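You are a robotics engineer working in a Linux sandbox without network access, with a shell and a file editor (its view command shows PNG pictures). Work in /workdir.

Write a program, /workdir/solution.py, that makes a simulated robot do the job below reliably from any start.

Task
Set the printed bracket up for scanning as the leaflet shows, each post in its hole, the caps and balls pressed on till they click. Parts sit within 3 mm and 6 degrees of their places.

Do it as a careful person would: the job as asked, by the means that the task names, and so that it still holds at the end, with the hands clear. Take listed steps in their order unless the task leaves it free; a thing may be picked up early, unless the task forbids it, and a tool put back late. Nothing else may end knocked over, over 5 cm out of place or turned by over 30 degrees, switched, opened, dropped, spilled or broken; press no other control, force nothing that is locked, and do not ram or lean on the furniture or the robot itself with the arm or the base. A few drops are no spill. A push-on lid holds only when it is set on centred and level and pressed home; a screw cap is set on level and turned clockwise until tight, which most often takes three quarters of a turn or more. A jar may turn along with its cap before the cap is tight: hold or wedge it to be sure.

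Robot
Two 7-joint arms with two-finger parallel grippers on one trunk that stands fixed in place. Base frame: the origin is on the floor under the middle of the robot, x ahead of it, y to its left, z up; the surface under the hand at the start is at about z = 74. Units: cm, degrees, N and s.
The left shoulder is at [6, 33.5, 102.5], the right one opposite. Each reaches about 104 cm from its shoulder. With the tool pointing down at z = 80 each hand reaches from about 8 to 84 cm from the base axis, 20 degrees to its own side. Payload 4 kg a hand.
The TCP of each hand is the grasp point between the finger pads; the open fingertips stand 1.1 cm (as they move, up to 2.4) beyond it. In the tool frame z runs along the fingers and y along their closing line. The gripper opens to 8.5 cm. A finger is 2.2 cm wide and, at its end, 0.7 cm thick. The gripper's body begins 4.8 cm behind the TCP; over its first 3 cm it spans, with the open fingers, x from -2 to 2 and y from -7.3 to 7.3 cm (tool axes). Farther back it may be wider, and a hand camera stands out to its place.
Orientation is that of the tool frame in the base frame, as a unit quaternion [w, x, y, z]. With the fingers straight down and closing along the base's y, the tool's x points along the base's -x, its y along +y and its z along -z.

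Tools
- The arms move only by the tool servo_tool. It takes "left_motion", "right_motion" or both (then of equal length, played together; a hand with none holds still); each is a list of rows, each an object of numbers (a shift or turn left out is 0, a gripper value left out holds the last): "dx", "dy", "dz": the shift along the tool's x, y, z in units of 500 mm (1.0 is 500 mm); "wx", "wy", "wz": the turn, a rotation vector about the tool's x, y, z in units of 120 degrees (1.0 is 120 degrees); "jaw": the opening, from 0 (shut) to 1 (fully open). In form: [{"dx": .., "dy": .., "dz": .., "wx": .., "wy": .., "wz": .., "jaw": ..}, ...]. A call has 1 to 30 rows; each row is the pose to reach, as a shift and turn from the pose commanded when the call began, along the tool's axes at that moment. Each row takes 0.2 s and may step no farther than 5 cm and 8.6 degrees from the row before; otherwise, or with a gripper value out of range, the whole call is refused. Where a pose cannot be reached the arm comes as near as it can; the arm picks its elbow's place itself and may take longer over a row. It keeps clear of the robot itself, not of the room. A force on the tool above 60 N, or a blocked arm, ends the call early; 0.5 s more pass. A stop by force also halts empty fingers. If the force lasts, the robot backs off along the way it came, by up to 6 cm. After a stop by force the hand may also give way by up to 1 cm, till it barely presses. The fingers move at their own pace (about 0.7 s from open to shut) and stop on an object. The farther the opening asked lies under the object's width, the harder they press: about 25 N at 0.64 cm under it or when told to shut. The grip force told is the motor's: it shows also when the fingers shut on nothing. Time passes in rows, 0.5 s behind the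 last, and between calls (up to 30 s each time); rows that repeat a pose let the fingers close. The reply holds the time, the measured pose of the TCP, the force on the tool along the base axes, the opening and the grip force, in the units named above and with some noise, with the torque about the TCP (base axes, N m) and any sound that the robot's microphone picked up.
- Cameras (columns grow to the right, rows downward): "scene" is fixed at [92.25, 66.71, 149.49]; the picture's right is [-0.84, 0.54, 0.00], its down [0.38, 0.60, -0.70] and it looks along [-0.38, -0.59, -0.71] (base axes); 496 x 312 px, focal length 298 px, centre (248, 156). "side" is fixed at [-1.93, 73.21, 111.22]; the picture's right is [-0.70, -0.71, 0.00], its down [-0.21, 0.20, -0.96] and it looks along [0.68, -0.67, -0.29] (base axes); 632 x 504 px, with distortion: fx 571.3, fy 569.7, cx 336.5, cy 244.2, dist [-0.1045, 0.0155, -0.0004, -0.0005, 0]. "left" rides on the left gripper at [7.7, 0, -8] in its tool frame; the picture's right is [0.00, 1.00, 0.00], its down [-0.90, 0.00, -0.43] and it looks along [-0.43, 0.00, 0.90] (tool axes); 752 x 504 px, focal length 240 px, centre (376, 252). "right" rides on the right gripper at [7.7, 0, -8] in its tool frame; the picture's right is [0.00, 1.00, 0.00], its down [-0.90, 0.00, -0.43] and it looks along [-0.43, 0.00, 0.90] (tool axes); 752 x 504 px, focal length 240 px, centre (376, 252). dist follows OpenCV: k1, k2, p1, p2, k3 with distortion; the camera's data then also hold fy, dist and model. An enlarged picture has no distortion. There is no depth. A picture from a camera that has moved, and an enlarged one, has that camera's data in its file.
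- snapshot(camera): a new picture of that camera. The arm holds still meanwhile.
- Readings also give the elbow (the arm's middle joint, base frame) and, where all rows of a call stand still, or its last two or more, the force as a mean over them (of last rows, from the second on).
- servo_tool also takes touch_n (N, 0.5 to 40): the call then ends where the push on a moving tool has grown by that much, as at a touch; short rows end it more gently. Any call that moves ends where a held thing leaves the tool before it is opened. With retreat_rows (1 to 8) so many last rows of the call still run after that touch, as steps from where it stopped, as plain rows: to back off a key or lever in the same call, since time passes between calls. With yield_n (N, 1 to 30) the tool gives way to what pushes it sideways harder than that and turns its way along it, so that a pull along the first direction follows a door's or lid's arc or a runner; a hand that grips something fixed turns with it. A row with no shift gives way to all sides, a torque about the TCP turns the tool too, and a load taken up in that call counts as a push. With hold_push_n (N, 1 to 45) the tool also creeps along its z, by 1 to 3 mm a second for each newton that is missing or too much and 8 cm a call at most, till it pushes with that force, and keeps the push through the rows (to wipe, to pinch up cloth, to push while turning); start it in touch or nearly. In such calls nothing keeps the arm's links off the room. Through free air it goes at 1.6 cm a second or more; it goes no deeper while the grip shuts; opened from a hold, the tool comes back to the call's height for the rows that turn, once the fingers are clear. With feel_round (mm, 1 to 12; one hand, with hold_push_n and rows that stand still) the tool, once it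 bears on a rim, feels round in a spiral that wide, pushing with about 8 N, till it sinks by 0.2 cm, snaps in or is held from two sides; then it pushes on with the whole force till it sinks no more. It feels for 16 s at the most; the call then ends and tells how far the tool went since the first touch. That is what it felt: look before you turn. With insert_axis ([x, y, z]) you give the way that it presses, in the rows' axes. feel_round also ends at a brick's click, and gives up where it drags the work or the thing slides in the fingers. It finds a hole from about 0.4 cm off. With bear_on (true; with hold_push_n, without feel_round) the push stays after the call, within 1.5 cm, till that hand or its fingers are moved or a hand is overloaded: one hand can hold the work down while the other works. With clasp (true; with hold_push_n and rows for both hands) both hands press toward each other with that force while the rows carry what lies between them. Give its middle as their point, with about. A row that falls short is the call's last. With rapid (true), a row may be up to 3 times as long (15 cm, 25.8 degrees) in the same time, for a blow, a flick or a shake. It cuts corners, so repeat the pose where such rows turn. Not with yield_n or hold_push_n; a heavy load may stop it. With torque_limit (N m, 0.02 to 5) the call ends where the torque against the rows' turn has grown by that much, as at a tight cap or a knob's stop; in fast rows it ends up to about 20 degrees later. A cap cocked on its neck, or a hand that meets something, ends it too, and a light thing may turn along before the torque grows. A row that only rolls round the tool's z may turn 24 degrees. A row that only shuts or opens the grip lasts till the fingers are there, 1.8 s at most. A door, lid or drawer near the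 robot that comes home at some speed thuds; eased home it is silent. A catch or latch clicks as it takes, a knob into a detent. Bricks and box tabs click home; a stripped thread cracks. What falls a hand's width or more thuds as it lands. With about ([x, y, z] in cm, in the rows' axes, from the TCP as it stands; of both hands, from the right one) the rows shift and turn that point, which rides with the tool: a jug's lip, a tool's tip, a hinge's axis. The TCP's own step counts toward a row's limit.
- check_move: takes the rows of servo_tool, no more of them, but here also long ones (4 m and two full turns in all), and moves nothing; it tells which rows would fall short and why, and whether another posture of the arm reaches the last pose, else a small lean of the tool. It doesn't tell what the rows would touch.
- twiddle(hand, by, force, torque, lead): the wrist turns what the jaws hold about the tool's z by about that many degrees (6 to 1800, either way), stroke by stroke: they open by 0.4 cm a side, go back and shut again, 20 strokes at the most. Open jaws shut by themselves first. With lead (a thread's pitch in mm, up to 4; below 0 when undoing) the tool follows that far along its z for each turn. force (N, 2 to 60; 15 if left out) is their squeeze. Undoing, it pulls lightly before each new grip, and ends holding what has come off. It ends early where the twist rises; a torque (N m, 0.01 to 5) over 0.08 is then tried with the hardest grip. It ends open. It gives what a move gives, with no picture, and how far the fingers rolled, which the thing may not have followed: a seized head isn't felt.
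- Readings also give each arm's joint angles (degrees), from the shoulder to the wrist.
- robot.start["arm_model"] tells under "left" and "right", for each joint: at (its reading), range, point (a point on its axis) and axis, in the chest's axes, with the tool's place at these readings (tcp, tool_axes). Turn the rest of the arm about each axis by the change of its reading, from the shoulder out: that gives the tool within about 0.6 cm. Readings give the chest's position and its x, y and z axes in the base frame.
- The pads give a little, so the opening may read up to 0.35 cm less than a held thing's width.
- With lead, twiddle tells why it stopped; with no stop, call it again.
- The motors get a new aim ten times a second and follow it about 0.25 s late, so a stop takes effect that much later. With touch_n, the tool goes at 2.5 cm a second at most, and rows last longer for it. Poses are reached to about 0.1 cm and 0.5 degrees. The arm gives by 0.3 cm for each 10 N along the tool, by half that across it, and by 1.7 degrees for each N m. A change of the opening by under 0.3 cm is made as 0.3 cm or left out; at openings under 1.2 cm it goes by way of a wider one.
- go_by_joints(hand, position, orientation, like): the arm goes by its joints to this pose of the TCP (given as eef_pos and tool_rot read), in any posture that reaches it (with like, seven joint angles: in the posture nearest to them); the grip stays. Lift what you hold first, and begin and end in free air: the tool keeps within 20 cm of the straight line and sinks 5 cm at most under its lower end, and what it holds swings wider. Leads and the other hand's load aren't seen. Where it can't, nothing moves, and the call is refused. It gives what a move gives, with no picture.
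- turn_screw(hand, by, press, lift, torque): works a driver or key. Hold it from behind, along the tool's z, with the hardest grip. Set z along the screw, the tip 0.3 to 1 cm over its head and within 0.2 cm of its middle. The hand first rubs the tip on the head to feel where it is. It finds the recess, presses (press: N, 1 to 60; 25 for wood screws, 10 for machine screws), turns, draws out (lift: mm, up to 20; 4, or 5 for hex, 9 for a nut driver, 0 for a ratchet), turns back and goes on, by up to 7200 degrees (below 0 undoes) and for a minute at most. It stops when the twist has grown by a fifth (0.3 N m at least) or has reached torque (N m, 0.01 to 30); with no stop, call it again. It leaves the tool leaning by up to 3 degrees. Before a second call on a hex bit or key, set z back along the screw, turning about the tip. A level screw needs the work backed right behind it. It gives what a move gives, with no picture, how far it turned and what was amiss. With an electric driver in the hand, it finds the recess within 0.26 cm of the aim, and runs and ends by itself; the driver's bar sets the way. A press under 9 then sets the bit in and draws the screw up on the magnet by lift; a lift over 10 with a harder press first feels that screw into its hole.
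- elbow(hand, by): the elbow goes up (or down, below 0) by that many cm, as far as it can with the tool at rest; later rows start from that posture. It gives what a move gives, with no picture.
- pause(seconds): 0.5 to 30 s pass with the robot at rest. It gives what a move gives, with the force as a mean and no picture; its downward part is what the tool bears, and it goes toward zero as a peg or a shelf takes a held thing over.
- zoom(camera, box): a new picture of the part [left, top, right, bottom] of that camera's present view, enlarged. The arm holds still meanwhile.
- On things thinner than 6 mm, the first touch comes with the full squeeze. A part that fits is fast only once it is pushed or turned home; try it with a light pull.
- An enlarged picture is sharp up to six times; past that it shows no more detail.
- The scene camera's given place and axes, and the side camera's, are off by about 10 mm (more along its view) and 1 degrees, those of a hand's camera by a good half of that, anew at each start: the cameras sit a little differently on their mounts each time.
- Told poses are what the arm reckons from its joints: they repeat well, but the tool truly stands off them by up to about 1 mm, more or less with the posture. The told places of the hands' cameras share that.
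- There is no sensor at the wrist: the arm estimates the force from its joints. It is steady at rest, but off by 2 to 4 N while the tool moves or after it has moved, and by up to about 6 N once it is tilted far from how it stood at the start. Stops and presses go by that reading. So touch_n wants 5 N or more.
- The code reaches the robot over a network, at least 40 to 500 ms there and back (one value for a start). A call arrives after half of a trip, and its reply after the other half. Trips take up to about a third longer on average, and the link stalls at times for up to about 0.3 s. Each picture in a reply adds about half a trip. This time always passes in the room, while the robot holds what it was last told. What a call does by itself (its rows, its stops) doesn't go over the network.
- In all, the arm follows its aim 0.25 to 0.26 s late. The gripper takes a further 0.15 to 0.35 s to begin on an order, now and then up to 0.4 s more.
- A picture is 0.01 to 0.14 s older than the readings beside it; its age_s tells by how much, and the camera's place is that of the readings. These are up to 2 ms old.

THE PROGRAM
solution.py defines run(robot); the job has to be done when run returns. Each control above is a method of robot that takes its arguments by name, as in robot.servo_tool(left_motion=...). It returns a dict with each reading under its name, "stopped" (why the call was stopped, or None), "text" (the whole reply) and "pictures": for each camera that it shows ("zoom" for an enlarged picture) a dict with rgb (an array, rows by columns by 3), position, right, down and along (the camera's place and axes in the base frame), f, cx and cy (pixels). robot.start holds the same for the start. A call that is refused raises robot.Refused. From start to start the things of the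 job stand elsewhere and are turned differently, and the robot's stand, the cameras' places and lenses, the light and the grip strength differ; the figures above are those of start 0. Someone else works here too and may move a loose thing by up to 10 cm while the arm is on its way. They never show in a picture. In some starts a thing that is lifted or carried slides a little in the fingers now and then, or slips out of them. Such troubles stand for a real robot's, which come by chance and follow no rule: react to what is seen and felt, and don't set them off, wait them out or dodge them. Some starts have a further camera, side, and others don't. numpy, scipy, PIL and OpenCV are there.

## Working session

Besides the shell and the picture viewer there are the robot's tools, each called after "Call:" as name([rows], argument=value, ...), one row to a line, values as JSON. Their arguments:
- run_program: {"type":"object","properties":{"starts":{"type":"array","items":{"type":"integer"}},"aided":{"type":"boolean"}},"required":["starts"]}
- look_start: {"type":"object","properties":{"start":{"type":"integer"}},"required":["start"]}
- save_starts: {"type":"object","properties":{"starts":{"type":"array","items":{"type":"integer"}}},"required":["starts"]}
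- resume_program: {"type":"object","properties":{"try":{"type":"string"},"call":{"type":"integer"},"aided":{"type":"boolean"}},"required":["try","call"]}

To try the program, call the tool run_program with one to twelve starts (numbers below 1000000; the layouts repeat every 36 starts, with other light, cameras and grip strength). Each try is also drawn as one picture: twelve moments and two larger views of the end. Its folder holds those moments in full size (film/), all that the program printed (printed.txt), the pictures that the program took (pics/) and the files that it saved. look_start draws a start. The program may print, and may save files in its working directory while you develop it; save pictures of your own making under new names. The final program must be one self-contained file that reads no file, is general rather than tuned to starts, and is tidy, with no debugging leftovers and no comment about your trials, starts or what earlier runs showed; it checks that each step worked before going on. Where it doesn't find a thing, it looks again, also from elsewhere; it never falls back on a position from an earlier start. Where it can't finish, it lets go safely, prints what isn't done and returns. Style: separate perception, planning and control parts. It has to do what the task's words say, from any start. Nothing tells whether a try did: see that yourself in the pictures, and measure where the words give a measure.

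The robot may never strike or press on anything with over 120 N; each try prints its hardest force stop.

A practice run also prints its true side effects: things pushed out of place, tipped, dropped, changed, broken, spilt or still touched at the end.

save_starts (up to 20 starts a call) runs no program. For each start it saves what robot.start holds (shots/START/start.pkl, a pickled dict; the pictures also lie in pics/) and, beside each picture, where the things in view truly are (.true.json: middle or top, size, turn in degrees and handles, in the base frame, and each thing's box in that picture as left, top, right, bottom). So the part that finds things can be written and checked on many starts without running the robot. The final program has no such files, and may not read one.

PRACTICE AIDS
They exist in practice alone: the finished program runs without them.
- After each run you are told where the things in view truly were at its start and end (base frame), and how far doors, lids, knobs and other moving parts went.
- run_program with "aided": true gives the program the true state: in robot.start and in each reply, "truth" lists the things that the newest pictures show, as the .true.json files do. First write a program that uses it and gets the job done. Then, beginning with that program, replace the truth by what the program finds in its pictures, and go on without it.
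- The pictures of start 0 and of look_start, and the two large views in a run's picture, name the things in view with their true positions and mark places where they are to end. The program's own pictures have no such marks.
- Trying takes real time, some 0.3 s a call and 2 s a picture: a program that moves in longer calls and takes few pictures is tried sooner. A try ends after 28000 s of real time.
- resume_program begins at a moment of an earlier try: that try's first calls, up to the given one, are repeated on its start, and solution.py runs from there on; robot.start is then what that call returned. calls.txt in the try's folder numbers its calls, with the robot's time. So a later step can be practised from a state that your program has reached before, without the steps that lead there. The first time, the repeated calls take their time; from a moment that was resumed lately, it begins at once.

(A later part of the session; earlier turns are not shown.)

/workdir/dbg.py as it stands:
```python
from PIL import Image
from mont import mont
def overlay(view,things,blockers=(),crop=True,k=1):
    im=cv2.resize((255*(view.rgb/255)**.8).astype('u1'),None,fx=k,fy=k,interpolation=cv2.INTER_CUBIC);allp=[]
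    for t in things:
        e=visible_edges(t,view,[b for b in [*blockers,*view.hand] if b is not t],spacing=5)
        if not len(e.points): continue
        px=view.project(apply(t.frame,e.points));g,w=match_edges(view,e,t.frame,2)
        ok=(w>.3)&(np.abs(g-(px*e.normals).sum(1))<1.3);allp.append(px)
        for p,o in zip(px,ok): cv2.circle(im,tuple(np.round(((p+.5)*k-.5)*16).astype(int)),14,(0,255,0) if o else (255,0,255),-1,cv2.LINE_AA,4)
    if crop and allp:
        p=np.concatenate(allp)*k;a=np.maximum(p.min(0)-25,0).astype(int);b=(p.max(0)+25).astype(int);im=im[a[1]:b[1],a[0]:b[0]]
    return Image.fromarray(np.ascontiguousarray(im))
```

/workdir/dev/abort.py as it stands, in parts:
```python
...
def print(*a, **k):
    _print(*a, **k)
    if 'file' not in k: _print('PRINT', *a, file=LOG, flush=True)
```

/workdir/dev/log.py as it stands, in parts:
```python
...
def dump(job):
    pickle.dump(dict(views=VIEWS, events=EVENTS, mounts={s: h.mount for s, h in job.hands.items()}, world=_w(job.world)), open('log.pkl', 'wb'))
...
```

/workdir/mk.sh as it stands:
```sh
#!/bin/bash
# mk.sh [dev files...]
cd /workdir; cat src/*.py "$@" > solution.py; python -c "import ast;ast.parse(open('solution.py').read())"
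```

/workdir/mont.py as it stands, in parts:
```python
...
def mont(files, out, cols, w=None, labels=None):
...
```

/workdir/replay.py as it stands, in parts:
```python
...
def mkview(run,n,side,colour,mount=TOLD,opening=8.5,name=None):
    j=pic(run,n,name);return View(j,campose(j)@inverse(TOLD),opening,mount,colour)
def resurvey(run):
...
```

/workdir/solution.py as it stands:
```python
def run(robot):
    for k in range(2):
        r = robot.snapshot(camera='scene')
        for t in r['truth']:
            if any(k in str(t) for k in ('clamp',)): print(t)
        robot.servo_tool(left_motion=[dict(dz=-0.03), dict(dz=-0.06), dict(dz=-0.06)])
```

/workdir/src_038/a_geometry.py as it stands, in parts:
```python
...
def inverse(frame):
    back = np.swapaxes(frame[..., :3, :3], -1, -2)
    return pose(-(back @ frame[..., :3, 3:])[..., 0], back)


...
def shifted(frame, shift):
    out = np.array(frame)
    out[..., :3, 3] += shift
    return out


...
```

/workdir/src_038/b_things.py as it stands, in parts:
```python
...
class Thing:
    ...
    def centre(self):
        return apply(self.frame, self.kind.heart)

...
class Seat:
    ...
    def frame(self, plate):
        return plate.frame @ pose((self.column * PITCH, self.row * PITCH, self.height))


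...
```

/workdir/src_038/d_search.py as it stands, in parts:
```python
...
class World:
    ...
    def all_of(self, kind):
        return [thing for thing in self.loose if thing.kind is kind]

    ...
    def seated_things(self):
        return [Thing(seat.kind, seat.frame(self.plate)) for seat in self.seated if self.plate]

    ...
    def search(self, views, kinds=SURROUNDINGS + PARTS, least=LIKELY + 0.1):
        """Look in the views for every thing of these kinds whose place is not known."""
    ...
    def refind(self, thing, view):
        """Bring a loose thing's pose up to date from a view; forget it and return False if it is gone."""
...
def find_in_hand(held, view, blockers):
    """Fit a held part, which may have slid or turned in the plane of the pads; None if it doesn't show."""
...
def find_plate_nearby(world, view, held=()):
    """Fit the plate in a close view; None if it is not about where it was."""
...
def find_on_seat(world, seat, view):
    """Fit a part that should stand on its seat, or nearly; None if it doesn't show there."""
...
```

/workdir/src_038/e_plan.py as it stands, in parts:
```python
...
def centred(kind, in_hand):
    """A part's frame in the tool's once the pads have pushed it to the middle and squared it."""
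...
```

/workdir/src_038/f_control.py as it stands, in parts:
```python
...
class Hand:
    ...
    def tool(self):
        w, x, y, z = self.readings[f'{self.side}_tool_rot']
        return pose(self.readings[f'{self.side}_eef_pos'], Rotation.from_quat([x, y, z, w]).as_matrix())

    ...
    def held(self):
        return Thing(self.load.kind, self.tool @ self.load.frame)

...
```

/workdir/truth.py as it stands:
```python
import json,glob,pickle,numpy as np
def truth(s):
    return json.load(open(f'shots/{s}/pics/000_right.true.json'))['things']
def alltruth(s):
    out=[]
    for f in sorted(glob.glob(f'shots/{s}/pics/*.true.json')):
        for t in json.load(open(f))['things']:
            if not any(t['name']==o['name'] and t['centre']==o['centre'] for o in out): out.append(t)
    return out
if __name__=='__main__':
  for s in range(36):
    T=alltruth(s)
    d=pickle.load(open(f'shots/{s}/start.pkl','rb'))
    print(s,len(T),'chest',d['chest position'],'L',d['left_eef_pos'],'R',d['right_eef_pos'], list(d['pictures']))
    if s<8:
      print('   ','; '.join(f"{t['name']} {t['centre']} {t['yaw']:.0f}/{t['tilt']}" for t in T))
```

```bash
cd /workdir; python - <<'E'
from PIL import Image
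from mont import mont
fs=[f'runs/039_start161/pics/{n}_zoom.png' for n in ('218','224','227','232','239','394')]
mont([Image.open(f) for f in fs],'v/a.png',3,560,labels=[f.split('/')[-1][:-4] for f in fs])
E
grep -n "def find_in_hand" -A32 src/d_search.py; cat replay.py
```

```text
418:def find_in_hand(held, view, blockers):
419-    """Fit a held part, which may have slid or turned in the plane of the pads; None if it doesn't show."""
420-    kind, closing = held.kind, view.tool[:3, 1]
421-    level = unit(np.cross(closing, Z))
422-    axes = np.stack([level, closing, np.cross(level, closing)], 1)
423-    pivot = apply(view.tool, (0, 0, fingertip(kind.width) - 1.1))
424-    slides = grid_about((0.6, 1.5), 0.15)[:, [0, 2, 1]]
425-    mask = view.open_area([])
426-    starts = []
427-    for angle in range(-24, 25, 6):
428-        turned = pose(pivot, turn(closing, angle)) @ shifted(held.frame, -pivot)
429-        scores = np.divide(*outline_contrast(kind, turned, slides @ axes.T, [view], [mask]))
430-        scores -= np.linalg.norm(slides * [0.2, 0, 0.04], axis=1) + 0.003 * abs(angle)
431-        starts.append((scores.max(), shifted(turned, axes @ slides[scores.argmax()])))
432-    slid = max(starts, key=lambda item: item[0])[1]
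433-
434-    def fitted(start, spread=(0.06, 0.1, 0.1, 1, 2, 2)):
435-        return fit(start, [view], axes, spread, 20, blockers)
436-
437-    fits = [fitted(held)]
438-    if kind is BALL:
439-        rolled = [fitted(held.turned(level, angle), (0.06, 0.1, 0.1, 5, 2, 5)) for angle in (0, -10, 10)]
440-        fits = [max(fits + rolled, key=lambda item: item[1])]
441-    if kind is REST_POST:
442-        fits.append(fitted(held.end_for_end()))
443-    fits += [fitted(Thing(kind, frame), (0.1, 0.1, 0.3, 1, 5, 3))
444-             for frame in (slid, shifted(held.frame, -0.4 * Z), shifted(held.frame, -0.8 * Z))]
445-    thing = first_unless_bettered(fits, 0.2)
446-    return aim_collar(thing, view, blockers) if thing and kind is BALL else thing
447-
448-
449-def find_plate_nearby(world, view, held=()):
450-    """Fit the plate in a close view; None if it is not about where it was."""
# views of a try without a log, from its pics folder
import resource
def rss(): return resource.getrusage(resource.RUSAGE_SELF).ru_maxrss//1024
def told_mount():
    s=pickle.load(open('shots/0/start.pkl','rb'));return s
def pic(run,n,side=None):
    f=glob.glob(f'runs/{run}/pics/{n:03d}_{side or "*"}.png')[0];j=json.load(open(f[:-3]+'json'))
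    j['rgb']=np.asarray(Image.open(f).convert('RGB'));return j
def campose(j): return pose(j['position'],Rotation.from_matrix(np.stack([j[k] for k in('right','down','along')],1)).as_matrix())
TOLD=pose([7.7,0,-8],Rotation.from_matrix(np.array([[0,1,0],[-.9,0,-.43],[-.43,0,.9]]).T).as_matrix())
def mkview(run,n,side,colour,mount=TOLD,opening=8.5,name=None):
    j=pic(run,n,name);return View(j,campose(j)@inverse(TOLD),opening,mount,colour)
def resurvey(run):
    allv=[];H={}
    for side in SIDES:
        ns=[int(f.split('/')[-1][:3]) for f in sorted(glob.glob(f'runs/{run}/pics/*_{side}.png'))][:6]
        c=find_table_colour(mkview(run,0,side,None,name=side))
        v=[mkview(run,n,side,c,name=side) for n in ns[1:]+ns[:1]]
        m,p=calibrate(v,TOLD);allv+=v;H[side]=(c,m);print(side,'rss',rss(),'cpu',round(time.process_time()))
    w=World([p],table=find_table(allv));print('table',rss());w.search(allv);print('search',rss(),'cpu',round(time.process_time()))
    return w,H,allv
```

View /workdir/v/a.png

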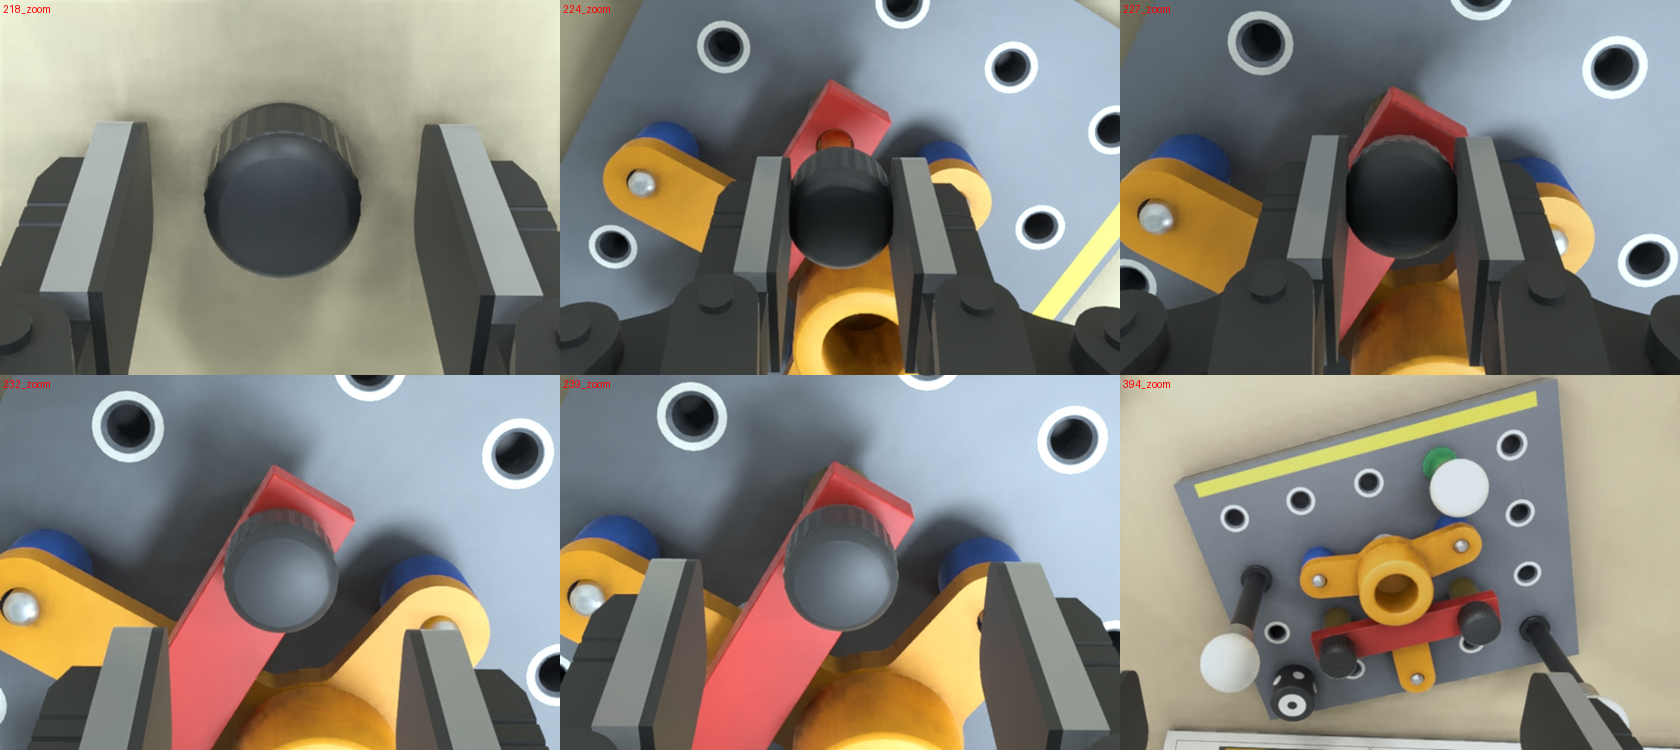

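```bash
cd /workdir && ls runs/*/log.txt | wc -l; grep -h "on seat cap" runs/0[12][0-9]_*/log.txt | awk '{print}' | sed 's/\[/ /g; s/\]/ /g' | awk '{printf "%s ", $6} END{print ""}' | fold -w 200; for f in runs/0[12][0-9]_*/log.txt; do awk -v f=$f '/^SEAT/{s=$3} s=="cap" && /touch_n.: 36/{print f; exit}' $f; done
```

```text
90
-0.02 -0.01 -0.02 -0.01 -0. -0.03 0.01 0.12 0.61 0.51 0.66 0.7 0.7 0.47  -0. -0.04 -0.02 0. 0.01 0. -0.03 -0.01 0.02 0.02 0.01 -0.01 -0.01 -0.01 0.02 0.02 -0.03 -0.03 0.03 0.01 0.06 0.01 -0. -0. 0. -0
. -0.02 -0.02 0.01 0. -0.02 0. -0.09 -0.01 -0.01 0.01 -0.04 0.04 -0.04 0.01 0.01 0.02 -0.03 -0.02 0.01 0.01 -0.03 -0.03 0.01 0.02 0. -0.05 -0.03 -0. -0.01  -0.01 -0.02 0.01  0.01 0.01  0. -0.03    -0.
  -0.01 -0.03  -0. -0.04 -0.01 -0.01  0.  -0. -0.07 0.02 -0.  -0.02  -0.04 -0.01 0.02 -0.02 -0.03 -0.03 -0.03 0.02 0.01 0.02 0.02 0.01 0. -0. -0. -0.03 -0.01 -0.01 0.02 -0.02 0.01 -0.01 0. 0. 0.01 0.0
4 0. 0. 0.05 -0. 0.01 -0.03 0.01 -0.05 0.02 -0.04 0.03 -0.07 0. 0. -0.02 -0.02 0.01 -0. 0.03 0.01 0.02 0.02 0.06 -0.02 0. 0.03 0. -0.01 -0.05 -0.01 -0. 0.01 0.02 -0.01 -0.03 0.01 0.01 0.01 -0.04 0.01 
-0.03 -0.01 0. -0.03 -0.02 -0. 0. -0.03 0.04 -0.02 0.01 0.01 -0.03 -0.02 0.02 -0.05 -0. -0. 0.03 0.01 0.02 -0.03 -0.01 -0. -0.04 0.01 0. -0. -0.01 0.01 -0.04 0.03 -0.02 0.01 -0. -0.02 -0.01 -0.08 0.06
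 -0.01 0.03 -0.03 0.05 -0.02 0.01 0. 0.03 0. 0. 0.01 0.01 0. 0.04 -0.02 -0.02 -0.01 0.01 -0.02 -0.01 0.01 0.05 -0.03 -0.03 -0.01 -0.01 -0.02 -0.04 -0. 0. -0.02 -0.04 0.02 0.01 0.01 -0.04 -0.03 0.01 0.
 -0.04 -0.05 0.01 -0.01 -0.01 -0.02 -0. 0.  -0.  0. 0. 0.  -0.01  -0.01 0. -0.  -0.01  -0.03 -0.01 -0.01  -0.06        -0.01  -0.01  -0.01 0.01 -0. 
runs/011_start0/log.txt
runs/011_start1/log.txt
runs/011_start2/log.txt
runs/011_start3/log.txt
runs/011_start4/log.txt
runs/011_start5/log.txt
runs/012_start3/log.txt
runs/013_start36/log.txt
runs/013_start39/log.txt
runs/013_start40/log.txt
runs/013_start43/log.txt
runs/013_start57/log.txt
runs/014_start38/log.txt
runs/014_start41/log.txt
runs/014_start53/log.txt
runs/014_start65/log.txt
runs/015_start12/log.txt
runs/015_start14/log.txt
runs/017_start16/log.txt
runs/017_start17/log.txt
runs/018_start22/log.txt
runs/018_start23/log.txt
runs/018_start25/log.txt
runs/018_start26/log.txt
runs/018_start54/log.txt
runs/020_start27/log.txt
runs/020_start30/log.txt
runs/020_start32/log.txt
runs/020_start33/log.txt
runs/021_start101/log.txt
runs/021_start117/log.txt
runs/021_start118/log.txt
runs/021_start34/log.txt
runs/021_start35/log.txt
runs/022_start119/log.txt
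runs/022_start120/log.txt
runs/022_start121/log.txt
runs/022_start122/log.txt
runs/022_start142/log.txt
runs/026_start126/log.txt
```

```bash
cd /workdir && f=$(ls runs/02[3-7]_*/log.txt | head -1); echo $f; awk '/^SEAT/{s=$3} s=="cap"' $f | cut -c1-220 | head -80
```

```text
runs/026_start123/log.txt
SEAT 7 cap #0 real 520
  way left cost0.0 tilt0 at[59.09 41.6  76.69] open4.0 
    t278 r n24  at[ 37.95 -51.88 102.12] e[-0.05  0.12  0.12] r0.1 w2.96 g0.0 F[1.0, -1.3, -1.2]
    t282 l n13  at[59.08 41.65 83.65] e[-0.01  0.05 -0.04] r0.3 w4.0 g0.1 F[1.2, -1.5, -0.2]
  view 61 l f1442
  refind cap [59.09 41.6  74.8 ] [-0.04 -0.15 -0.  ] rot[0. 0. 0.] merit0.81/0.80
  view 62 l f240
    t283 l n2  at[59.1  41.5  82.22] e[0.05 0.04 0.03] r0.3 w4.0 g0.2 F[0.0, -0.9, 0.3]
    t286 l n4 {'touch_n': 8.0} at[58.96 41.39 76.69] e[-0.09 -0.07  0.  ] r0.1 w4.0 g0.0 F[1.5, -0.5, 0.9]
  view 63 l f1149
  refind cap [59.05 41.46 74.8 ] [-0.02  0.03  0.  ] rot[0. 0. 0.] merit0.73/0.73
    t288 l n4  at[58.96 41.39 76.7 ] e[0.   0.   0.01] r0.0 w2.21 g23.8 F[1.3, -0.4, 0.7]
    t289 l n4  at[59.01 41.4  79.71] e[0.05 0.01 0.01] r0.0 w2.21 g23.3 F[0.4, -2.0, -0.4]
    t293 l n16  at[66.12  8.81 85.53] e[-0.09 -0.04  0.  ] r0.4 w2.21 g23.9 F[0.5, -0.1, -1.1]
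  view 64 l f240
  refind hole plate [64.01  4.8  76.13] [ 0.05  0.   -0.02] rot[-0.   -0.    0.21] merit0.86/0.86
  view 65 l f740
  in hand cap [ 0.    0.   -0.01] rot[-0.01 -0.59  0.14] sup0.91/0.89/0.62/0.90/0.88
  plate [ 0.01 -0.   -0.  ] rot[-0.03  0.22 -0.  ] sup0.93
    t295 l n3  at[66.31  8.93 83.8 ] e[0.04 0.08 0.02] r0.4 w2.21 g23.6 F[2.5, -0.3, 0.5]
    t298 l n15 {'touch_n': 14.0} at[66.26  8.81 82.46] e[ 0.29 -0.16  1.66] r0.4 w2.21 g23.8 F[0.1, -0.7, 1.0] stopped in row 14 : TOUCH
  view 66 l f841
  in hand cap [ 0.01  0.   -0.01] rot[ 0.07 -0.32 -0.02] sup0.93/0.88/0.89/0.88/0.15
  plate [0.06 0.01 0.02] rot[-0.02  0.11 -0.  ] sup0.85
    t301 l n12 {'touch_n': 25.0} at[66.23  8.85 82.09] e[ 0.41 -0.14  2.03] r0.3 w2.21 g23.8 F[-0.4, -0.6, 2.3] heard: snap stopped in row 12 : TOUCH
    t303 l n4  at[66.24  8.85 82.09] e[0.01 0.   0.  ] r0.5 w3.12 g0.1 F[1.0, -1.4, -0.7]
    t305 l n6  at[66.26  8.86 89.05] e[ 0.02  0.01 -0.04] r0.0 w3.12 g0.0 F[0.0, -1.0, -0.1]
  view 67 l f1243
  plate [ 0.02 -0.01 -0.01] rot[-0.    0.05 -0.08] sup0.89
  on seat cap [-0.04  0.01 -0.03] rot[-0.1   0.22 -0.02] sup0.85/0.26
SEAT 8 cap #0 real 582
  way left cost0.6 tilt10 at[80.85 43.36 76.85] open4.0 
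    t309 l n16  at[80.8  43.41 83.74] e[-0.05  0.05 -0.11] r0.3 w4.0 g0.1 F[1.6, -0.7, -1.7]
  view 68 l f1442
  refind cap [81.07 43.42 74.8 ] [ 0.09 -0.02 -0.  ] rot[0. 0. 0.] merit0.76/0.76
  view 69 l f240
    t310 l n2  at[80.92 43.3  82.29] e[-0.03 -0.04 -0.05] r0.1 w4.0 g0.1 F[1.1, -1.1, 0.0]
    t313 l n4 {'touch_n': 8.0} at[81.03 43.34 76.89] e[ 0.08 -0.    0.05] r0.1 w4.0 g0.0 F[0.6, -0.9, -0.4]
  view 70 l f1173
  refind cap [81.16 43.4  74.8 ] [0.05 0.02 0.  ] rot[0. 0. 0.] merit0.85/0.85
    t315 l n4  at[81.02 43.34 76.89] e[-0.01  0.    0.  ] r0.0 w2.21 g23.9 F[0.6, -1.0, -0.5]
    t317 l n4  at[81.01 43.29 79.9 ] e[-0.01 -0.05  0.01] r0.0 w2.21 g23.7 F[0.9, -0.1, -0.8]
    t322 l n21  at[66.01  0.54 85.65] e[ 0.22 -0.04 -0.05] r0.2 w2.21 g23.9 F[1.0, -1.5, -0.3]
  view 71 l f240
  refind hole plate [64.07  4.8  76.11] [ 0.08 -0.03  0.  ] rot[-0.   -0.   -0.29] merit0.88/0.88
  view 72 l f818
  in hand cap [-0.    0.01 -0.  ] rot[ 0.15 -0.33 -0.07] sup0.93/0.93/0.92/0.92/0.92
  plate [-0.1  -0.11  0.01] rot[-0.01  0.07  0.4 ] sup0.89
    t323 l n3  at[65.73  0.45 83.95] e[-0.05 -0.01 -0.06] r0.3 w2.21 g23.2 F[0.3, -1.2, 0.1]
    t326 l n14 {'touch_n': 14.0} at[65.79  0.47 82.68] e[ 0.27 -0.13  1.53] r0.5 w2.21 g23.9 F[0.8, -1.1, -0.8] stopped in row 13 : TOUCH
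  view 73 l f858
  in hand cap [-0.01 -0.    0.04] rot[-0.05 -0.47 -0.01] sup0.89/0.86/0.85/0.87/0.85
  plate [-0.06 -0.07  0.02] rot[-0.    0.03  0.28] sup0.88
    t330 l n12 {'touch_n': 25.0} at[65.79  0.49 82.24] e[ 0.42 -0.21  1.96] r1.0 w2.21 g24.2 F[-1.7, 0.0, 23.3] heard: snap
    t331 l n3  at[65.8   0.48 82.25] e[0.01 0.01 0.01] r0.1 w2.21 g24.2 F[1.8, -0.8, 2.2]
    t332 l n4  at[65.75  0.47 82.18] e[-0.05 -0.01 -0.07] r0.0 w3.12 g0.0 F[1.6, -1.0, 0.5]
    t334 l n6  at[65.84  0.43 89.22] e[ 0.09 -0.04  0.04] r0.0 w3.12 g0.0 F[1.7, -0.7, -1.8]
  view 74 l f1294
  plate [-0.07 -0.04  0.01] rot[0.   0.02 0.25] sup0.93
  on seat cap [-0.03 -0.02 -0.03] rot[0.21 0.25 0.03] sup0.90/0.26
```

```bash
cd /workdir && cat > tpush.py <<'E'
import glob,re
for f in sorted(glob.glob('runs/0[12][0-9]_*/log.txt')):
    if int(f[5:8])<13: continue
    seat=None;blocks=[]
    for l in open(f):
        if l.startswith('SEAT'): seat=l.split()[2]; blocks.append([seat,[]])
        elif blocks: blocks[-1][1].append(l)
    for seat,ls in blocks:
        if seat in('cap','ball') and any("'touch_n': 36" in l for l in ls):
            out=[]
            for l in ls:
                m=re.search(r"'touch_n': (14|25|36).*?at\[(.*?)\].*?F\[(.*?)\](.*)",l)
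                if m: out.append(f"P{m[1]} z{m[2].split()[2]} F{m[3].split()[2]}{' SNAP' if 'snap' in m[4] else ''}{' T' if 'TOUCH' in m[4] else ''}")
                m=re.search(r"on seat \w+ \[(.*?)\] rot\[(.*?)\]",l)
                if m: out.append(f"<dz {m[1].split()[2]}>")
            print(f[5:-8],seat,' | '.join(out))
E
python tpush.py
```

```text
013_start36 cap P14 z83.31 F1.3 T | <dz 0.12> | P36 z83.9 F1.4 T | P36 z83.87 F2.6 T | <dz 0.61>
013_start39 cap P14 z82.62 F2.8 T | <dz -0.> | P36 z83.71 F1.3 SNAP T | <dz -0.04>
013_start40 cap P14 z83.44 F2.3 T | <dz 0.> | P36 z83.84 F4.3 SNAP T | <dz -0.03>
013_start40 ball P14 z82.33 F4.1 T | <dz 0.07> | P36 z85.19 F31.9 SNAP | <dz -0.01>
013_start43 cap P14 z82.62 F2.0 T | <dz 0.01> | P36 z83.61 F3.4 SNAP T | <dz -0.01>
013_start43 cap P14 z82.67 F1.3 T | <dz -0.01> | P36 z83.63 F3.7 SNAP T | <dz -0.01>
013_start43 ball P14 z82.45 F2.9 T | <dz 0.08> | P36 z84.95 F2.1 SNAP T | <dz -0.01>
013_start43 ball P14 z86.51 F3.5 T | <dz 0.1> | P36 z89.35 F31.3 SNAP | <dz -0.01> | <dz 0.02> | <dz 0.02> | <dz 0.> | <dz 0.02> | <dz 0.01>
013_start57 cap P14 z82.5 F1.0 T | <dz 0.06> | P36 z83.71 F3.0 SNAP T | <dz 0.01>
013_start57 cap P14 z82.6 F2.6 T | <dz -0.> | P36 z83.67 F1.9 SNAP T | <dz -0.>
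013_start57 ball P14 z86.63 F2.1 T | <dz 0.13> | P36 z89.13 F36.8 SNAP | <dz -0.04> | <dz 0.> | <dz -0.> | <dz -0.01> | <dz -0.01> | <dz 0.01>
014_start37 ball P14 z82.31 F2.3 T | <dz 0.09> | P36 z84.95 F1.9 SNAP T | <dz -0.01>
014_start37 ball P14 z86.36 F-0.3 T | <dz 0.13> | P36 z89.17 F2.9 SNAP T | <dz -0.01>
014_start37 ball P14 z86.55 F-0.8 T | <dz 0.08> | P36 z89.34 F31.4 SNAP | <dz 0.01> | <dz 0.01> | <dz 0.> | <dz -0.01> | <dz 0.> | <dz -0.>
014_start38 cap P14 z82.43 F1.3 T | <dz 0.> | P36 z83.64 F3.6 SNAP T | <dz -0.09>
014_start38 ball P14 z82.37 F0.8 T | <dz 0.08> | P36 z84.95 F0.9 SNAP T | <dz -0.>
014_start41 cap P14 z82.49 F2.0 T | <dz 0.01> | P36 z83.59 F1.8 SNAP T | <dz -0.04>
014_start41 cap P14 z83.19 F1.8 T | <dz 0.04> | P36 z83.62 F2.1 SNAP T | <dz -0.04>
014_start41 ball P14 z82.52 F1.7 T | <dz 0.03> | P36 z84.92 F2.7 SNAP T | <dz -0.02>
014_start41 ball P14 z86.46 F0.9 T | <dz 0.09> | P36 z89.11 F4.0 SNAP T | <dz -0.02>
014_start53 cap P14 z82.52 F2.8 T | <dz 0.02> | P36 z83.64 F2.5 SNAP T | <dz -0.03>
014_start53 ball P14 z82.53 F1.5 T | <dz 0.08> | P36 z85.06 F1.3 SNAP T | <dz -0.01>
014_start56 ball P14 z82.54 F-0.1 T | <dz 0.07> | P36 z85.01 F4.8 SNAP T | <dz -0.01>
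014_start56 ball P14 z86.64 F1.9 T | <dz 0.09> | P36 z89.19 F35.1 SNAP | <dz -0.>
014_start56 ball P14 z86.8 F2.8 T | <dz 0.1> | P36 z89.33 F33.1 SNAP | <dz 0.01> | <dz 0.01> | <dz 0.02> | <dz 0.> | <dz 0.01> | <dz 0.01>
014_start65 cap P14 z82.5 F2.0 T | <dz 0.> | P36 z83.67 F3.2 SNAP T | <dz -0.05>
014_start65 ball P14 z82.15 F0.5 T | <dz 0.08> | P36 z84.98 F1.3 SNAP T | <dz -0.01>
014_start65 ball P14 z86.56 F2.2 T | <dz 0.1> | P36 z89.18 F1.0 SNAP T | <dz -0.01> | <dz -0.> | <dz -0.01> | <dz 0.01> | <dz -0.02> | <dz 0.>
015_start12 cap P14 z82.79 F-0.4 T | <dz -0.01> | P36 z83.85 F3.1 SNAP T | <dz -0.02>
015_start12 ball P14 z86.66 F3.0 T | <dz 0.1> | P36 z89.21 F3.6 SNAP T | <dz 0.01> | <dz 0.01> | <dz 0.> | <dz 0.01>
015_start13 ball P14 z82.25 F4.4 T | <dz 0.08> | P36 z85.01 F0.3 SNAP T | <dz -0.01>
015_start14 cap P14 z83.25 F-0.4 T | <dz 0.> | P36 z83.59 F1.0 SNAP T | <dz -0.03>
015_start14 ball P14 z83.17 F-3.2 T | <dz 0.11> | P36 z84.95 F0.1 SNAP T | <dz 0.01>
015_start14 ball P14 z86.07 F-1.0 T | <dz 0.11> | P36 z89.14 F0.1 SNAP T | <dz 0.01> | <dz -0.> | <dz 0.> | <dz -0.01>
017_start16 cap P14 z82.61 F3.3 T | <dz -0.01> | P36 z83.66 F4.0 SNAP T | <dz -0.03>
017_start16 cap P14 z82.43 F3.2 T | <dz -0.> | P36 z83.65 F5.2 SNAP T | <dz -0.04>
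017_start17 cap P14 z82.59 F0.1 T | <dz -0.> | P36 z83.65 F3.9 SNAP T | <dz -0.07>
017_start17 ball P14 z82.35 F1.2 T | <dz 0.08> | P36 z84.98 F1.7 SNAP T | <dz -0.01>
017_start17 ball P14 z86.82 F4.3 T | <dz 0.11> | P36 z89.17 F3.1 SNAP T | <dz -0.01>
017_start17 ball P14 z86.61 F2.9 T | <dz 0.15> | P36 z89.23 F3.7 SNAP T | <dz 0.01> | <dz 0.02> | <dz -0.> | <dz 0.> | <dz 0.> | <dz -0.>
017_start18 ball P14 z82.46 F1.1 T | <dz 0.09> | P36 z84.96 F2.7 SNAP T | <dz -0.01>
017_start18 ball P14 z86.69 F4.2 T | <dz 0.09> | P36 z89.17 F2.3 SNAP T | <dz 0.> | <dz -0.01> | <dz 0.02> | <dz 0.> | <dz -0.01>
018_start22 cap P14 z83.46 F4.0 T | <dz -0.02> | P36 z83.63 F4.1 SNAP T | <dz -0.03>
018_start22 cap P14 z82.62 F2.2 T | <dz -0.03> | P36 z83.75 F3.4 T | P36 z83.73 F4.2 T | <dz -0.03>
018_start22 ball P14 z82.44 F1.6 T | <dz 0.09> | P36 z84.94 F0.8 SNAP T | <dz 0.01>
018_start23 cap P14 z82.59 F2.0 T | <dz 0.02> | P36 z83.64 F3.1 SNAP T | <dz 0.01>
018_start23 ball P14 z86.52 F3.1 T | <dz 0.1> | P36 z89.13 F3.3 SNAP T | <dz -0.01>
018_start24 ball P14 z86.72 F2.0 T | <dz 0.12> | P36 z89.42 F2.2 SNAP T | <dz 0.02> | <dz -0.01> | <dz -0.01> | <dz 0.01> | <dz -0.01> | <dz -0.>
018_start25 cap P14 z83.4 F1.3 T | <dz 0.02> | P36 z83.63 F3.8 SNAP T | <dz -0.02>
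018_start25 cap P14 z82.64 F3.1 T | <dz 0.01> | P36 z83.65 F2.3 SNAP T | <dz -0.01>
018_start25 ball P14 z86.59 F-0.2 T | <dz 0.1> | P36 z89.17 F0.9 SNAP T | <dz -0.01>
018_start26 cap P14 z82.51 F3.1 T | <dz 0.01> | P36 z83.8 F3.7 T | P36 z83.79 F2.0 T | <dz 0.04>
018_start26 cap P14 z83.28 F-1.6 T | <dz 0.> | P36 z83.77 F33.5 SNAP | <dz 0.>
018_start26 ball P14 z82.19 F0.2 T | <dz 0.11> | P36 z84.97 F2.3 SNAP T | <dz -0.01>
018_start26 ball P14 z86.29 F12.5 | <dz 0.1> | P36 z89.32 F33.7 SNAP | <dz -0.01> | <dz 0.05> | <dz -0.> | <dz -0.> | <dz -0.01> | <dz 0.>
018_start54 cap P14 z82.22 F2.0 T | <dz 0.01> | P36 z83.68 F2.4 SNAP T | <dz -0.03>
018_start54 cap P14 z83.25 F0.4 T | <dz 0.01> | P36 z83.67 F2.8 SNAP T | <dz -0.05>
018_start54 ball P14 z82.29 F0.4 T | <dz 0.1> | P36 z84.99 F3.0 SNAP T | <dz -0.02>
020_start27 cap P14 z82.41 F1.9 T | <dz 0.02> | P36 z83.61 F2.3 SNAP T | <dz -0.04>
020_start27 cap P14 z83.38 F-0.1 T | <dz 0.03> | P36 z83.61 F1.2 SNAP T | <dz -0.07>
020_start28 ball P14 z86.68 F1.0 T | <dz 0.07> | P36 z89.21 F4.6 SNAP T | <dz -0.01>
020_start30 cap P14 z82.47 F-0.2 T | <dz 0.03> | P36 z83.64 F3.0 SNAP T | <dz 0.01>
020_start30 ball P14 z82.42 F2.5 T | <dz 0.07> | P36 z84.96 F1.0 SNAP T | <dz -0.02>
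020_start30 ball P14 z86.65 F3.2 T | <dz 0.11> | P36 z89.3 F33.2 SNAP | <dz -0.> | <dz 0.02> | <dz 0.06> | <dz -0.> | <dz -0.> | <dz -0.01>
020_start31 ball P14 z86.55 F1.8 T | <dz 0.1> | P36 z89.3 F34.9 SNAP | <dz -0.01> | <dz 0.03> | <dz 0.> | <dz -0.01> | <dz 0.> | <dz -0.02>
020_start32 cap P14 z82.48 F2.8 T | <dz -0.01> | P36 z83.67 F3.1 SNAP T | <dz -0.05>
020_start32 ball P14 z82.28 F3.8 T | <dz 0.09> | P36 z84.97 F1.5 SNAP T | <dz 0.01>
020_start33 cap P14 z82.46 F2.0 T | <dz 0.02> | P36 z83.65 F5.1 SNAP T | <dz -0.01>
020_start33 ball P14 z82.44 F3.7 T | <dz 0.09> | P36 z84.93 F2.5 SNAP T | <dz -0.01>
020_start33 ball P14 z86.62 F2.0 T | <dz 0.1> | P36 z89.31 F2.2 SNAP T | <dz -0.> | <dz 0.01> | <dz 0.01> | <dz -0.> | <dz 0.> | <dz -0.02>
021_start101 cap P14 z82.51 F2.3 T | <dz 0.01> | P36 z83.66 F2.3 SNAP T | <dz -0.04>
021_start101 cap P14 z82.63 F3.3 T | <dz 0.01> | P36 z83.7 F3.8 SNAP T | <dz -0.03>
021_start101 ball P14 z86.45 F1.2 T | <dz 0.1> | P36 z89.18 F1.9 SNAP T | <dz -0.01> | <dz -0.01> | <dz 0.> | <dz 0.> | <dz -0.03> | <dz -0.01>
021_start114 ball P14 z82.18 F-1.0 T | <dz 0.11> | P36 z84.97 F1.0 SNAP T | <dz -0.01>
021_start114 ball P14 z86.57 F-1.1 T | <dz 0.1> | P36 z89.13 F33.4 SNAP | <dz 0.01> | <dz -0.> | <dz 0.> | <dz 0.> | <dz -0.> | <dz -0.01>
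021_start117 cap P14 z82.59 F2.4 T | <dz 0.04> | P36 z83.65 F2.0 SNAP T | <dz -0.02>
021_start117 ball P14 z82.53 F1.5 T | <dz 0.06> | P36 z85.09 F30.6 SNAP | <dz 0.02>
021_start118 cap P14 z82.47 F0.8 T | <dz -0.03> | P36 z83.75 F2.3 SNAP T | <dz -0.02>
021_start118 cap P14 z82.46 F1.7 T | <dz 0.02> | P36 z83.75 F2.5 SNAP T | <dz -0.05>
021_start118 ball P14 z82.3 F0.3 T | <dz 0.07> | P36 z85.04 F35.2 SNAP | <dz 0.>
021_start118 ball P14 z86.29 F2.2 T | <dz 0.11> | P36 z89.27 F3.6 SNAP T | <dz 0.>
021_start34 cap P14 z83.3 F1.1 T | <dz 0.03> | P36 z83.65 F3.9 SNAP T | <dz 0.01>
021_start34 cap P14 z82.68 F2.6 T | <dz 0.02> | P36 z83.68 F3.1 SNAP T | <dz -0.03>
021_start34 ball P14 z82.41 F1.6 T | <dz 0.08> | P36 z84.98 F2.6 SNAP T | <dz -0.02>
021_start34 ball P14 z86.52 F2.1 T | <dz 0.08> | P36 z89.09 F2.2 SNAP T | <dz -0.01>
021_start34 ball P14 z86.48 F1.5 T | <dz 0.08> | P36 z89.17 F3.4 SNAP T | <dz 0.> | <dz -0.01> | <dz -0.> | <dz 0.> | <dz -0.01> | <dz -0.01>
021_start35 cap P14 z82.46 F2.4 T | <dz 0.01> | P36 z83.77 F3.7 SNAP T | <dz 0.>
021_start35 ball P14 z82.11 F0.7 T | <dz 0.1> | P36 z85.06 F1.9 SNAP T | <dz -0.02>
022_start119 cap P14 z83.3 F-1.1 T | <dz 0.01> | P36 z83.65 F2.7 SNAP T | <dz -0.04>
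022_start119 cap P14 z82.65 F0.8 T | <dz 0.03> | P36 z83.65 F2.7 SNAP T | <dz -0.02>
022_start119 ball P14 z82.42 F3.2 T | <dz 0.06> | P36 z84.94 F1.7 SNAP T | <dz -0.>
022_start119 ball P14 z87.27 F2.8 T | <dz 0.08> | P36 z89.12 F4.0 SNAP T | <dz -0.02> | <dz 0.01> | <dz -0.> | <dz 0.01> | <dz -0.> | <dz 0.02>
022_start120 cap P14 z82.71 F0.3 T | <dz -0.01> | P36 z83.67 F2.9 SNAP T | <dz -0.08>
022_start120 ball P14 z82.35 F1.3 T | <dz 0.06> | P36 z85.11 F32.3 SNAP | <dz 0.01>
022_start120 ball P14 z86.57 F4.5 T | <dz 0.1> | P36 z89.26 F33.1 SNAP | <dz 0.01> | <dz 0.06> | <dz -0.01> | <dz -0.01> | <dz -0.> | <dz -0.>
022_start121 cap P14 z82.35 F2.8 T | <dz 0.03> | P36 z83.69 F2.7 SNAP T | <dz -0.03>
022_start121 cap P14 z82.65 F1.3 T | <dz 0.05> | P36 z83.66 F3.0 SNAP T | <dz -0.02>
022_start122 cap P14 z82.47 F3.2 T | <dz 0.03> | P36 z83.65 F4.8 SNAP T | <dz 0.>
022_start122 cap P14 z82.69 F3.8 T | <dz 0.> | P36 z83.66 F4.7 SNAP T | <dz 0.01>
022_start122 ball P14 z82.49 F2.4 T | <dz 0.07> | P36 z84.96 F2.8 SNAP T | <dz -0.01>
022_start122 ball P14 z86.64 F2.7 T | <dz 0.1> | P36 z89.16 F3.0 SNAP T | <dz -0.>
022_start142 cap P14 z82.79 F0.7 T | <dz 0.04> | P36 z83.66 F3.1 SNAP T | <dz -0.02>
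022_start142 ball P14 z82.42 F0.3 T | <dz 0.09> | P36 z85. F1.8 SNAP T | <dz -0.01>
022_start142 ball P14 z87.26 F3.5 T | <dz 0.09> | P36 z89.21 F6.1 SNAP T | <dz -0.01>
022_start151 ball P14 z82.52 F2.2 T | <dz 0.1> | P36 z84.94 F2.7 SNAP T | <dz -0.01>
026_start126 cap P14 z82.52 F1.6 T | P25 z81.94 F20.9 | <dz 0.01> | P36 z83.61 F4.1 SNAP T | <dz -0.04>
```

```bash
cd /workdir && ./mk.sh && md5sum solution.py && cat lib.py | head -20; head -20 t147.py; cat > t161.py <<'E'
exec(open('lib.py').read()); exec(open('replay.py').read())
np.set_printoptions(precision=2,suppress=True)
run='039_start161'
w,H,allv=resurvey(run)
c,m=H['left']
w.seated=SEATS[:8]; w.loose=[t for t in w.loose if t.kind in SURROUNDINGS]
for n,seat,op in((212,SEATS[7],3.1),(232,SEATS[8],3.1),(239,SEATS[8],4.2)):
    v=mkview(run,n,'left',c,m,op)
    t=find_on_seat(w,seat,v); print(n,t.centre-Thing(CAP,seat.frame(w.plate)).centre,t.tilt)
    plate=find_plate_nearby(w,v)
    others=[Thing(o.kind,o.frame(plate)) for o in w.seated if o is not seat]
    for h in (0,.2,.4):
        t,s=fit(Thing(CAP,shifted(seat.frame(plate),h*Z)),[v],np.eye(3),[.05,.05,.3,3,3,1],10,others); print('   ',h,t.centre-Thing(CAP,seat.frame(plate)).centre,round(t.tilt,1),round(s,2))
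E
python t161.py
```

```text
bf8384ddc124fee4478113342ef9b39e  solution.py
import glob,json,pickle,time,sys,os
for f in sorted(glob.glob('/workdir/src/*.py')): exec(compile(open(f).read(),f,'exec'))
exec(open('/workdir/dbg.py').read())
from truth import alltruth
np.set_printoptions(precision=2,suppress=True,linewidth=200)
def q2R(q): return Rotation.from_quat([q[1],q[2],q[3],q[0]]).as_matrix()
NAMES={'hole plate':PLATE,'rest post':REST_POST,'clamp post':CLAMP_POST,'printed bracket':BRACKET,'clamp strap':STRAP,'long stem':LONG_STEM,'short stem':SHORT_STEM,'target drum':DRUM,'clamp cap':CAP,'reference ball':BALL}
def mid(t): c=t.kind.corners;return apply(t.frame,(c.min(0)+c.max(0))/2)
def compare(world,s,tol=1.):
    out=[];used=[]
    for t in alltruth(s%36):
        c=world.all_of(NAMES[t['name']]);d=[np.linalg.norm(mid(x)-t['centre']) for x in c]
        if not d or min(d)>tol: out.append(f"MISS {t['name']} {t['centre']} {min(d) if d else -1:.1f}")
        else: used.append(min(d))
    return out,used
def draw(view,things,k=1):
    im=np.ascontiguousarray(cv2.resize(view.rgb.astype('u1'),None,fx=k,fy=k))
    for t in things:
        e=visible_edges(t,view,view.hand,spacing=3)
        for p in view.project(apply(t.frame,e.points)): cv2.circle(im,tuple(np.round((p+.5)*k-.5).astype(int)),0,(255,0,255),-1)
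exec(open('lib.py').read());exec(open('replay.py').read())
R='035_start147';loose,table,H=pickle.load(open(f'v/{R}.pkl','rb'))
def V(n,side='right',opening=8.5): return mkview(R,n,side,*H[side],opening)
def W(): return World([mk(t) for t in loose if KINDS[t[0]] in SURROUNDINGS],SEATS[:15],table)
def desc(t): return f'{t.centre} tilt{t.tilt:.0f}'
if __name__=='__main__':
    ims=[]
    w=W();w.search([V(372)]);print('372',[desc(t) for t in w.all_of(BALL)])
    for n in (399,433,436,439):
        u=W();u.search([V(n)]);print(n,[desc(t) for t in u.all_of(BALL)])
    vs=[V(n) for n in (375,377,379)]
    old=World.appraise;L=[]
    def ap(s,*a,**k):
        r=old(s,*a,**k);L.append((round(float(r[0]),2),desc(r[1]),k.get('askew',False)));return r
    World.appraise=ap
    w.study(w.all_of(BALL)[0],vs);print(*sorted(L)[::-1][:8],sep='\n');b=w.all_of(BALL)[0];print('study',desc(b))
    ims+=[overlay(v,[b],k=2) for v in vs]
    for n,side,o in ((382,'left',4.6),(387,'right',4.6),(391,'right',4.6)):
        L.clear();v=V(n,side,o);print(n,w.refind(b,v),desc(b),L);ims.append(overlay(v,[b]))
    for n0,ns in ((399,(403,406,410)),(439,(441,445))):
left rss 204 cpu 9
right rss 293 cpu 17
table 293
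search 293 cpu 30
212 [-0.02  0.02 -0.03] 0.2179165885567882
    0 [-0.02  0.01 -0.02] 1.6 0.83
    0.2 [-0.01 -0.    0.  ] 1.7 0.81
    0.4 [-0.01 -0.01  0.02] 1.9 0.82
232 [-0.05  0.07  0.02] 0.10617288289200717
    0 [-0.02  0.04  0.17] 1.4 0.89
    0.2 [-0.01  0.03  0.2 ] 1.5 0.89
    0.4 [-0.    0.02  0.23] 1.7 0.91
239 [-0.04  0.06  0.03] 0.1194503489445916
    0 [-0.    0.03  0.14] 1.2 0.85
    0.2 [0.   0.02 0.16] 1.3 0.89
    0.4 [0.01 0.02 0.18] 1.4 0.9
```

```bash
cd /workdir && cat > solution.py <<'E'
def run(robot):
    def show():
        r = robot.snapshot(camera='scene')
        for t in r['truth']:
            if any(k in str(t) for k in ('clamp',)): print(t)
    robot.servo_tool(left_motion=[dict(jaw=3.12 / 8.52)] + [dict(dz=0)] * 3)
    robot.servo_tool(left_motion=[dict(dz=-0.03 * k) for k in range(1, 6)])
    show()
E
cat > t161b.py <<'E'
exec(open('lib.py').read()); exec(open('replay.py').read())
run='039_start161'
w,H,allv=resurvey(run)
c,m=H['left']
cap=min(w.all_of(CAP),key=lambda t:np.linalg.norm(t.centre[:2]-[73.7,45]))
v=mkview(run,218,'left',c,m,4.0); w.refind(cap,v); print(cap.centre)
pickle.dump((cap.frame,H,[(t.kind.name,t.frame) for t in w.loose]),open('v/161.pkl','wb'))
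load=centred(CAP,inverse(v.tool)@cap.frame)
w.seated=SEATS[:8]; w.loose=[t for t in w.loose if t.kind in SURROUNDINGS]
old=fit
def fit(*a,**k):
    r=old(*a,**k); print('    fit',r[0].centre,round(r[0].tilt,1),round(r[1],2)); return r
for n in (224,227):
    v=mkview(run,n,'left',c,m,2.21); held=Thing(CAP,v.tool@load); v.hand.append(held)
    t=find_in_hand(held,v,w.seated_things()); print(n,held.centre,t.centre,t.tilt); load=inverse(v.tool)@t.frame
E
python t161b.py; grep -n "def first_unless" -A10 src/*.py
```

```text
left rss 205 cpu 10
right rss 293 cpu 19
table 293
search 293 cpu 31
[73.73 44.97 74.8 ]
    fit [41.53 23.8  83.5 ] 0.3 0.0
    fit [41.53 23.8  83.5 ] 0.3 0.0
    fit [41.53 23.8  83.1 ] 0.3 0.0
    fit [41.53 23.8  82.7 ] 0.3 0.0
src/d_search.py:412:def first_unless_bettered(fits, least):
src/d_search.py-413-    """The thing of the first fit, or of another that is clearly better borne out; None below the least support."""
src/d_search.py-414-    thing, support = max(fits, key=lambda item: item[1] + 0.1 * (item is fits[0]))
src/d_search.py-415-    return thing if support > least else None
src/d_search.py-416-
src/d_search.py-417-
src/d_search.py-418-def find_in_hand(held, view, blockers):
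src/d_search.py-419-    """Fit a held part, which may have slid or turned in the plane of the pads; None if it doesn't show."""
src/d_search.py-420-    kind, closing = held.kind, view.tool[:3, 1]
src/d_search.py-421-    level = unit(np.cross(closing, Z))
src/d_search.py-422-    axes = np.stack([level, closing, np.cross(level, closing)], 1)Traceback (most recent call last):
  File "/workdir/t161b.py", line 15, in <module>
    t=find_in_hand(held,v,w.seated_things()); print(n,held.centre,t.centre,t.tilt); load=inverse(v.tool)@t.frame
                                                                  ^^^^^^^^
AttributeError: 'NoneType' object has no attribute 'centre'
```

Call:
resume_program(try="039_start161", call=193, aided=true)

```text
start 161: the program ran to its end; ended at 384 s after 3 calls; force stops 0; side effects: none; picture: runs/043_start161/film.png
truly, at the start (base frame, cm): hole plate middle [66.8, -0.4, 75.0], turned -75.0 degrees; rest post middle [66.4, 33.9, 76.1], turned 165.0 degrees; rest post middle [45.7, 11.9, 76.1], turned 47.0 degrees; rest post middle [63.8, 28.0, 75.1], turned -109.0 degrees; clamp post middle [72.3, 39.2, 76.9], turned -31.0 degrees; clamp post middle [51.0, 38.4, 76.9], turned -39.0 degrees; printed bracket middle [70.5, 21.7, 75.7], turned -87.0 degrees; clamp strap middle [40.0, -2.4, 74.5], turned 31.0 degrees; long stem middle [53.7, -19.4, 79.2], turned -76.0 degrees; long stem middle [56.0, -28.3, 79.2], turned -76.0 degrees; short stem middle [66.1, -30.6, 76.5], turned -168.0 degrees; target drum middle [44.4, -26.9, 75.9], turned -135.0 degrees; clamp cap middle [41.6, 21.1, 74.8], turned 126.0 degrees; clamp cap middle [73.7, 45.0, 74.8], turned -94.0 degrees; reference ball middle [72.7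, -37.7, 75.3], turned 62.0 degrees; reference ball middle [73.2, -27.9, 75.3], turned -85.0 degrees
truly, at the end (base frame, cm): hole plate middle [66.8, -0.4, 75.0], turned -75.0 degrees; rest post middle [63.6, 3.1, 76.9], turned 136.0 degrees; rest post middle [65.8, -5.0, 76.9], turned 2.0 degrees; rest post middle [72.8, 1.3, 76.9], turned -168.0 degrees; clamp post middle [69.9, -3.8, 77.7], turned -158.0 degrees; printed bracket middle [68.7, 0.2, 79.5], turned -75.0 degrees; clamp strap middle [68.8, 0.2, 79.1], turned 106.0 degrees; long stem middle [53.7, -19.4, 79.2], turned -76.0 degrees; long stem middle [56.0, -28.3, 79.2], turned -76.0 degrees; short stem middle [66.1, -30.6, 76.5], turned -168.0 degrees; target drum middle [44.4, -26.9, 75.9], turned -135.0 degrees; clamp cap middle [69.9, -3.8, 80.6], turned -125.0 degrees; clamp cap middle [67.7, 4.2, 80.4], turned -139.0 degrees; reference ball middle [72.7, -37.7, 75.3], turned 62.0 degrees; reference ball middle [73.2, -27.9, 75.3], turned -85.0 degrees; reference ball middle [78.7, -37.3, 75.3], turned 102.0 degrees
{'name': 'clamp post', 'centre': [69.9, -3.8, 77.7], 'size': [1.8, 1.8, 5.9], 'yaw': -158.0, 'tilt': 0, 'foot_top_z': [74.8, 80.7]}
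{'name': 'clamp strap', 'centre': [68.8, 0.2, 79.1], 'size': [11.2, 2.0, 1.0], 'yaw': 106.0, 'tilt': 0, 'foot_top_z': [78.6, 79.6]}
{'name': 'clamp cap', 'centre': [69.9, -3.8, 80.6], 'size': [2.2, 2.2, 1.6], 'yaw': -125.0, 'tilt': 0, 'foot_top_z': [79.8, 81.4]}
{'name': 'clamp cap', 'centre': [67.7, 4.2, 80.4], 'size': [2.2, 2.2, 1.6], 'yaw': -139.0, 'tilt': 0, 'foot_top_z': [79.6, 81.2]}
```

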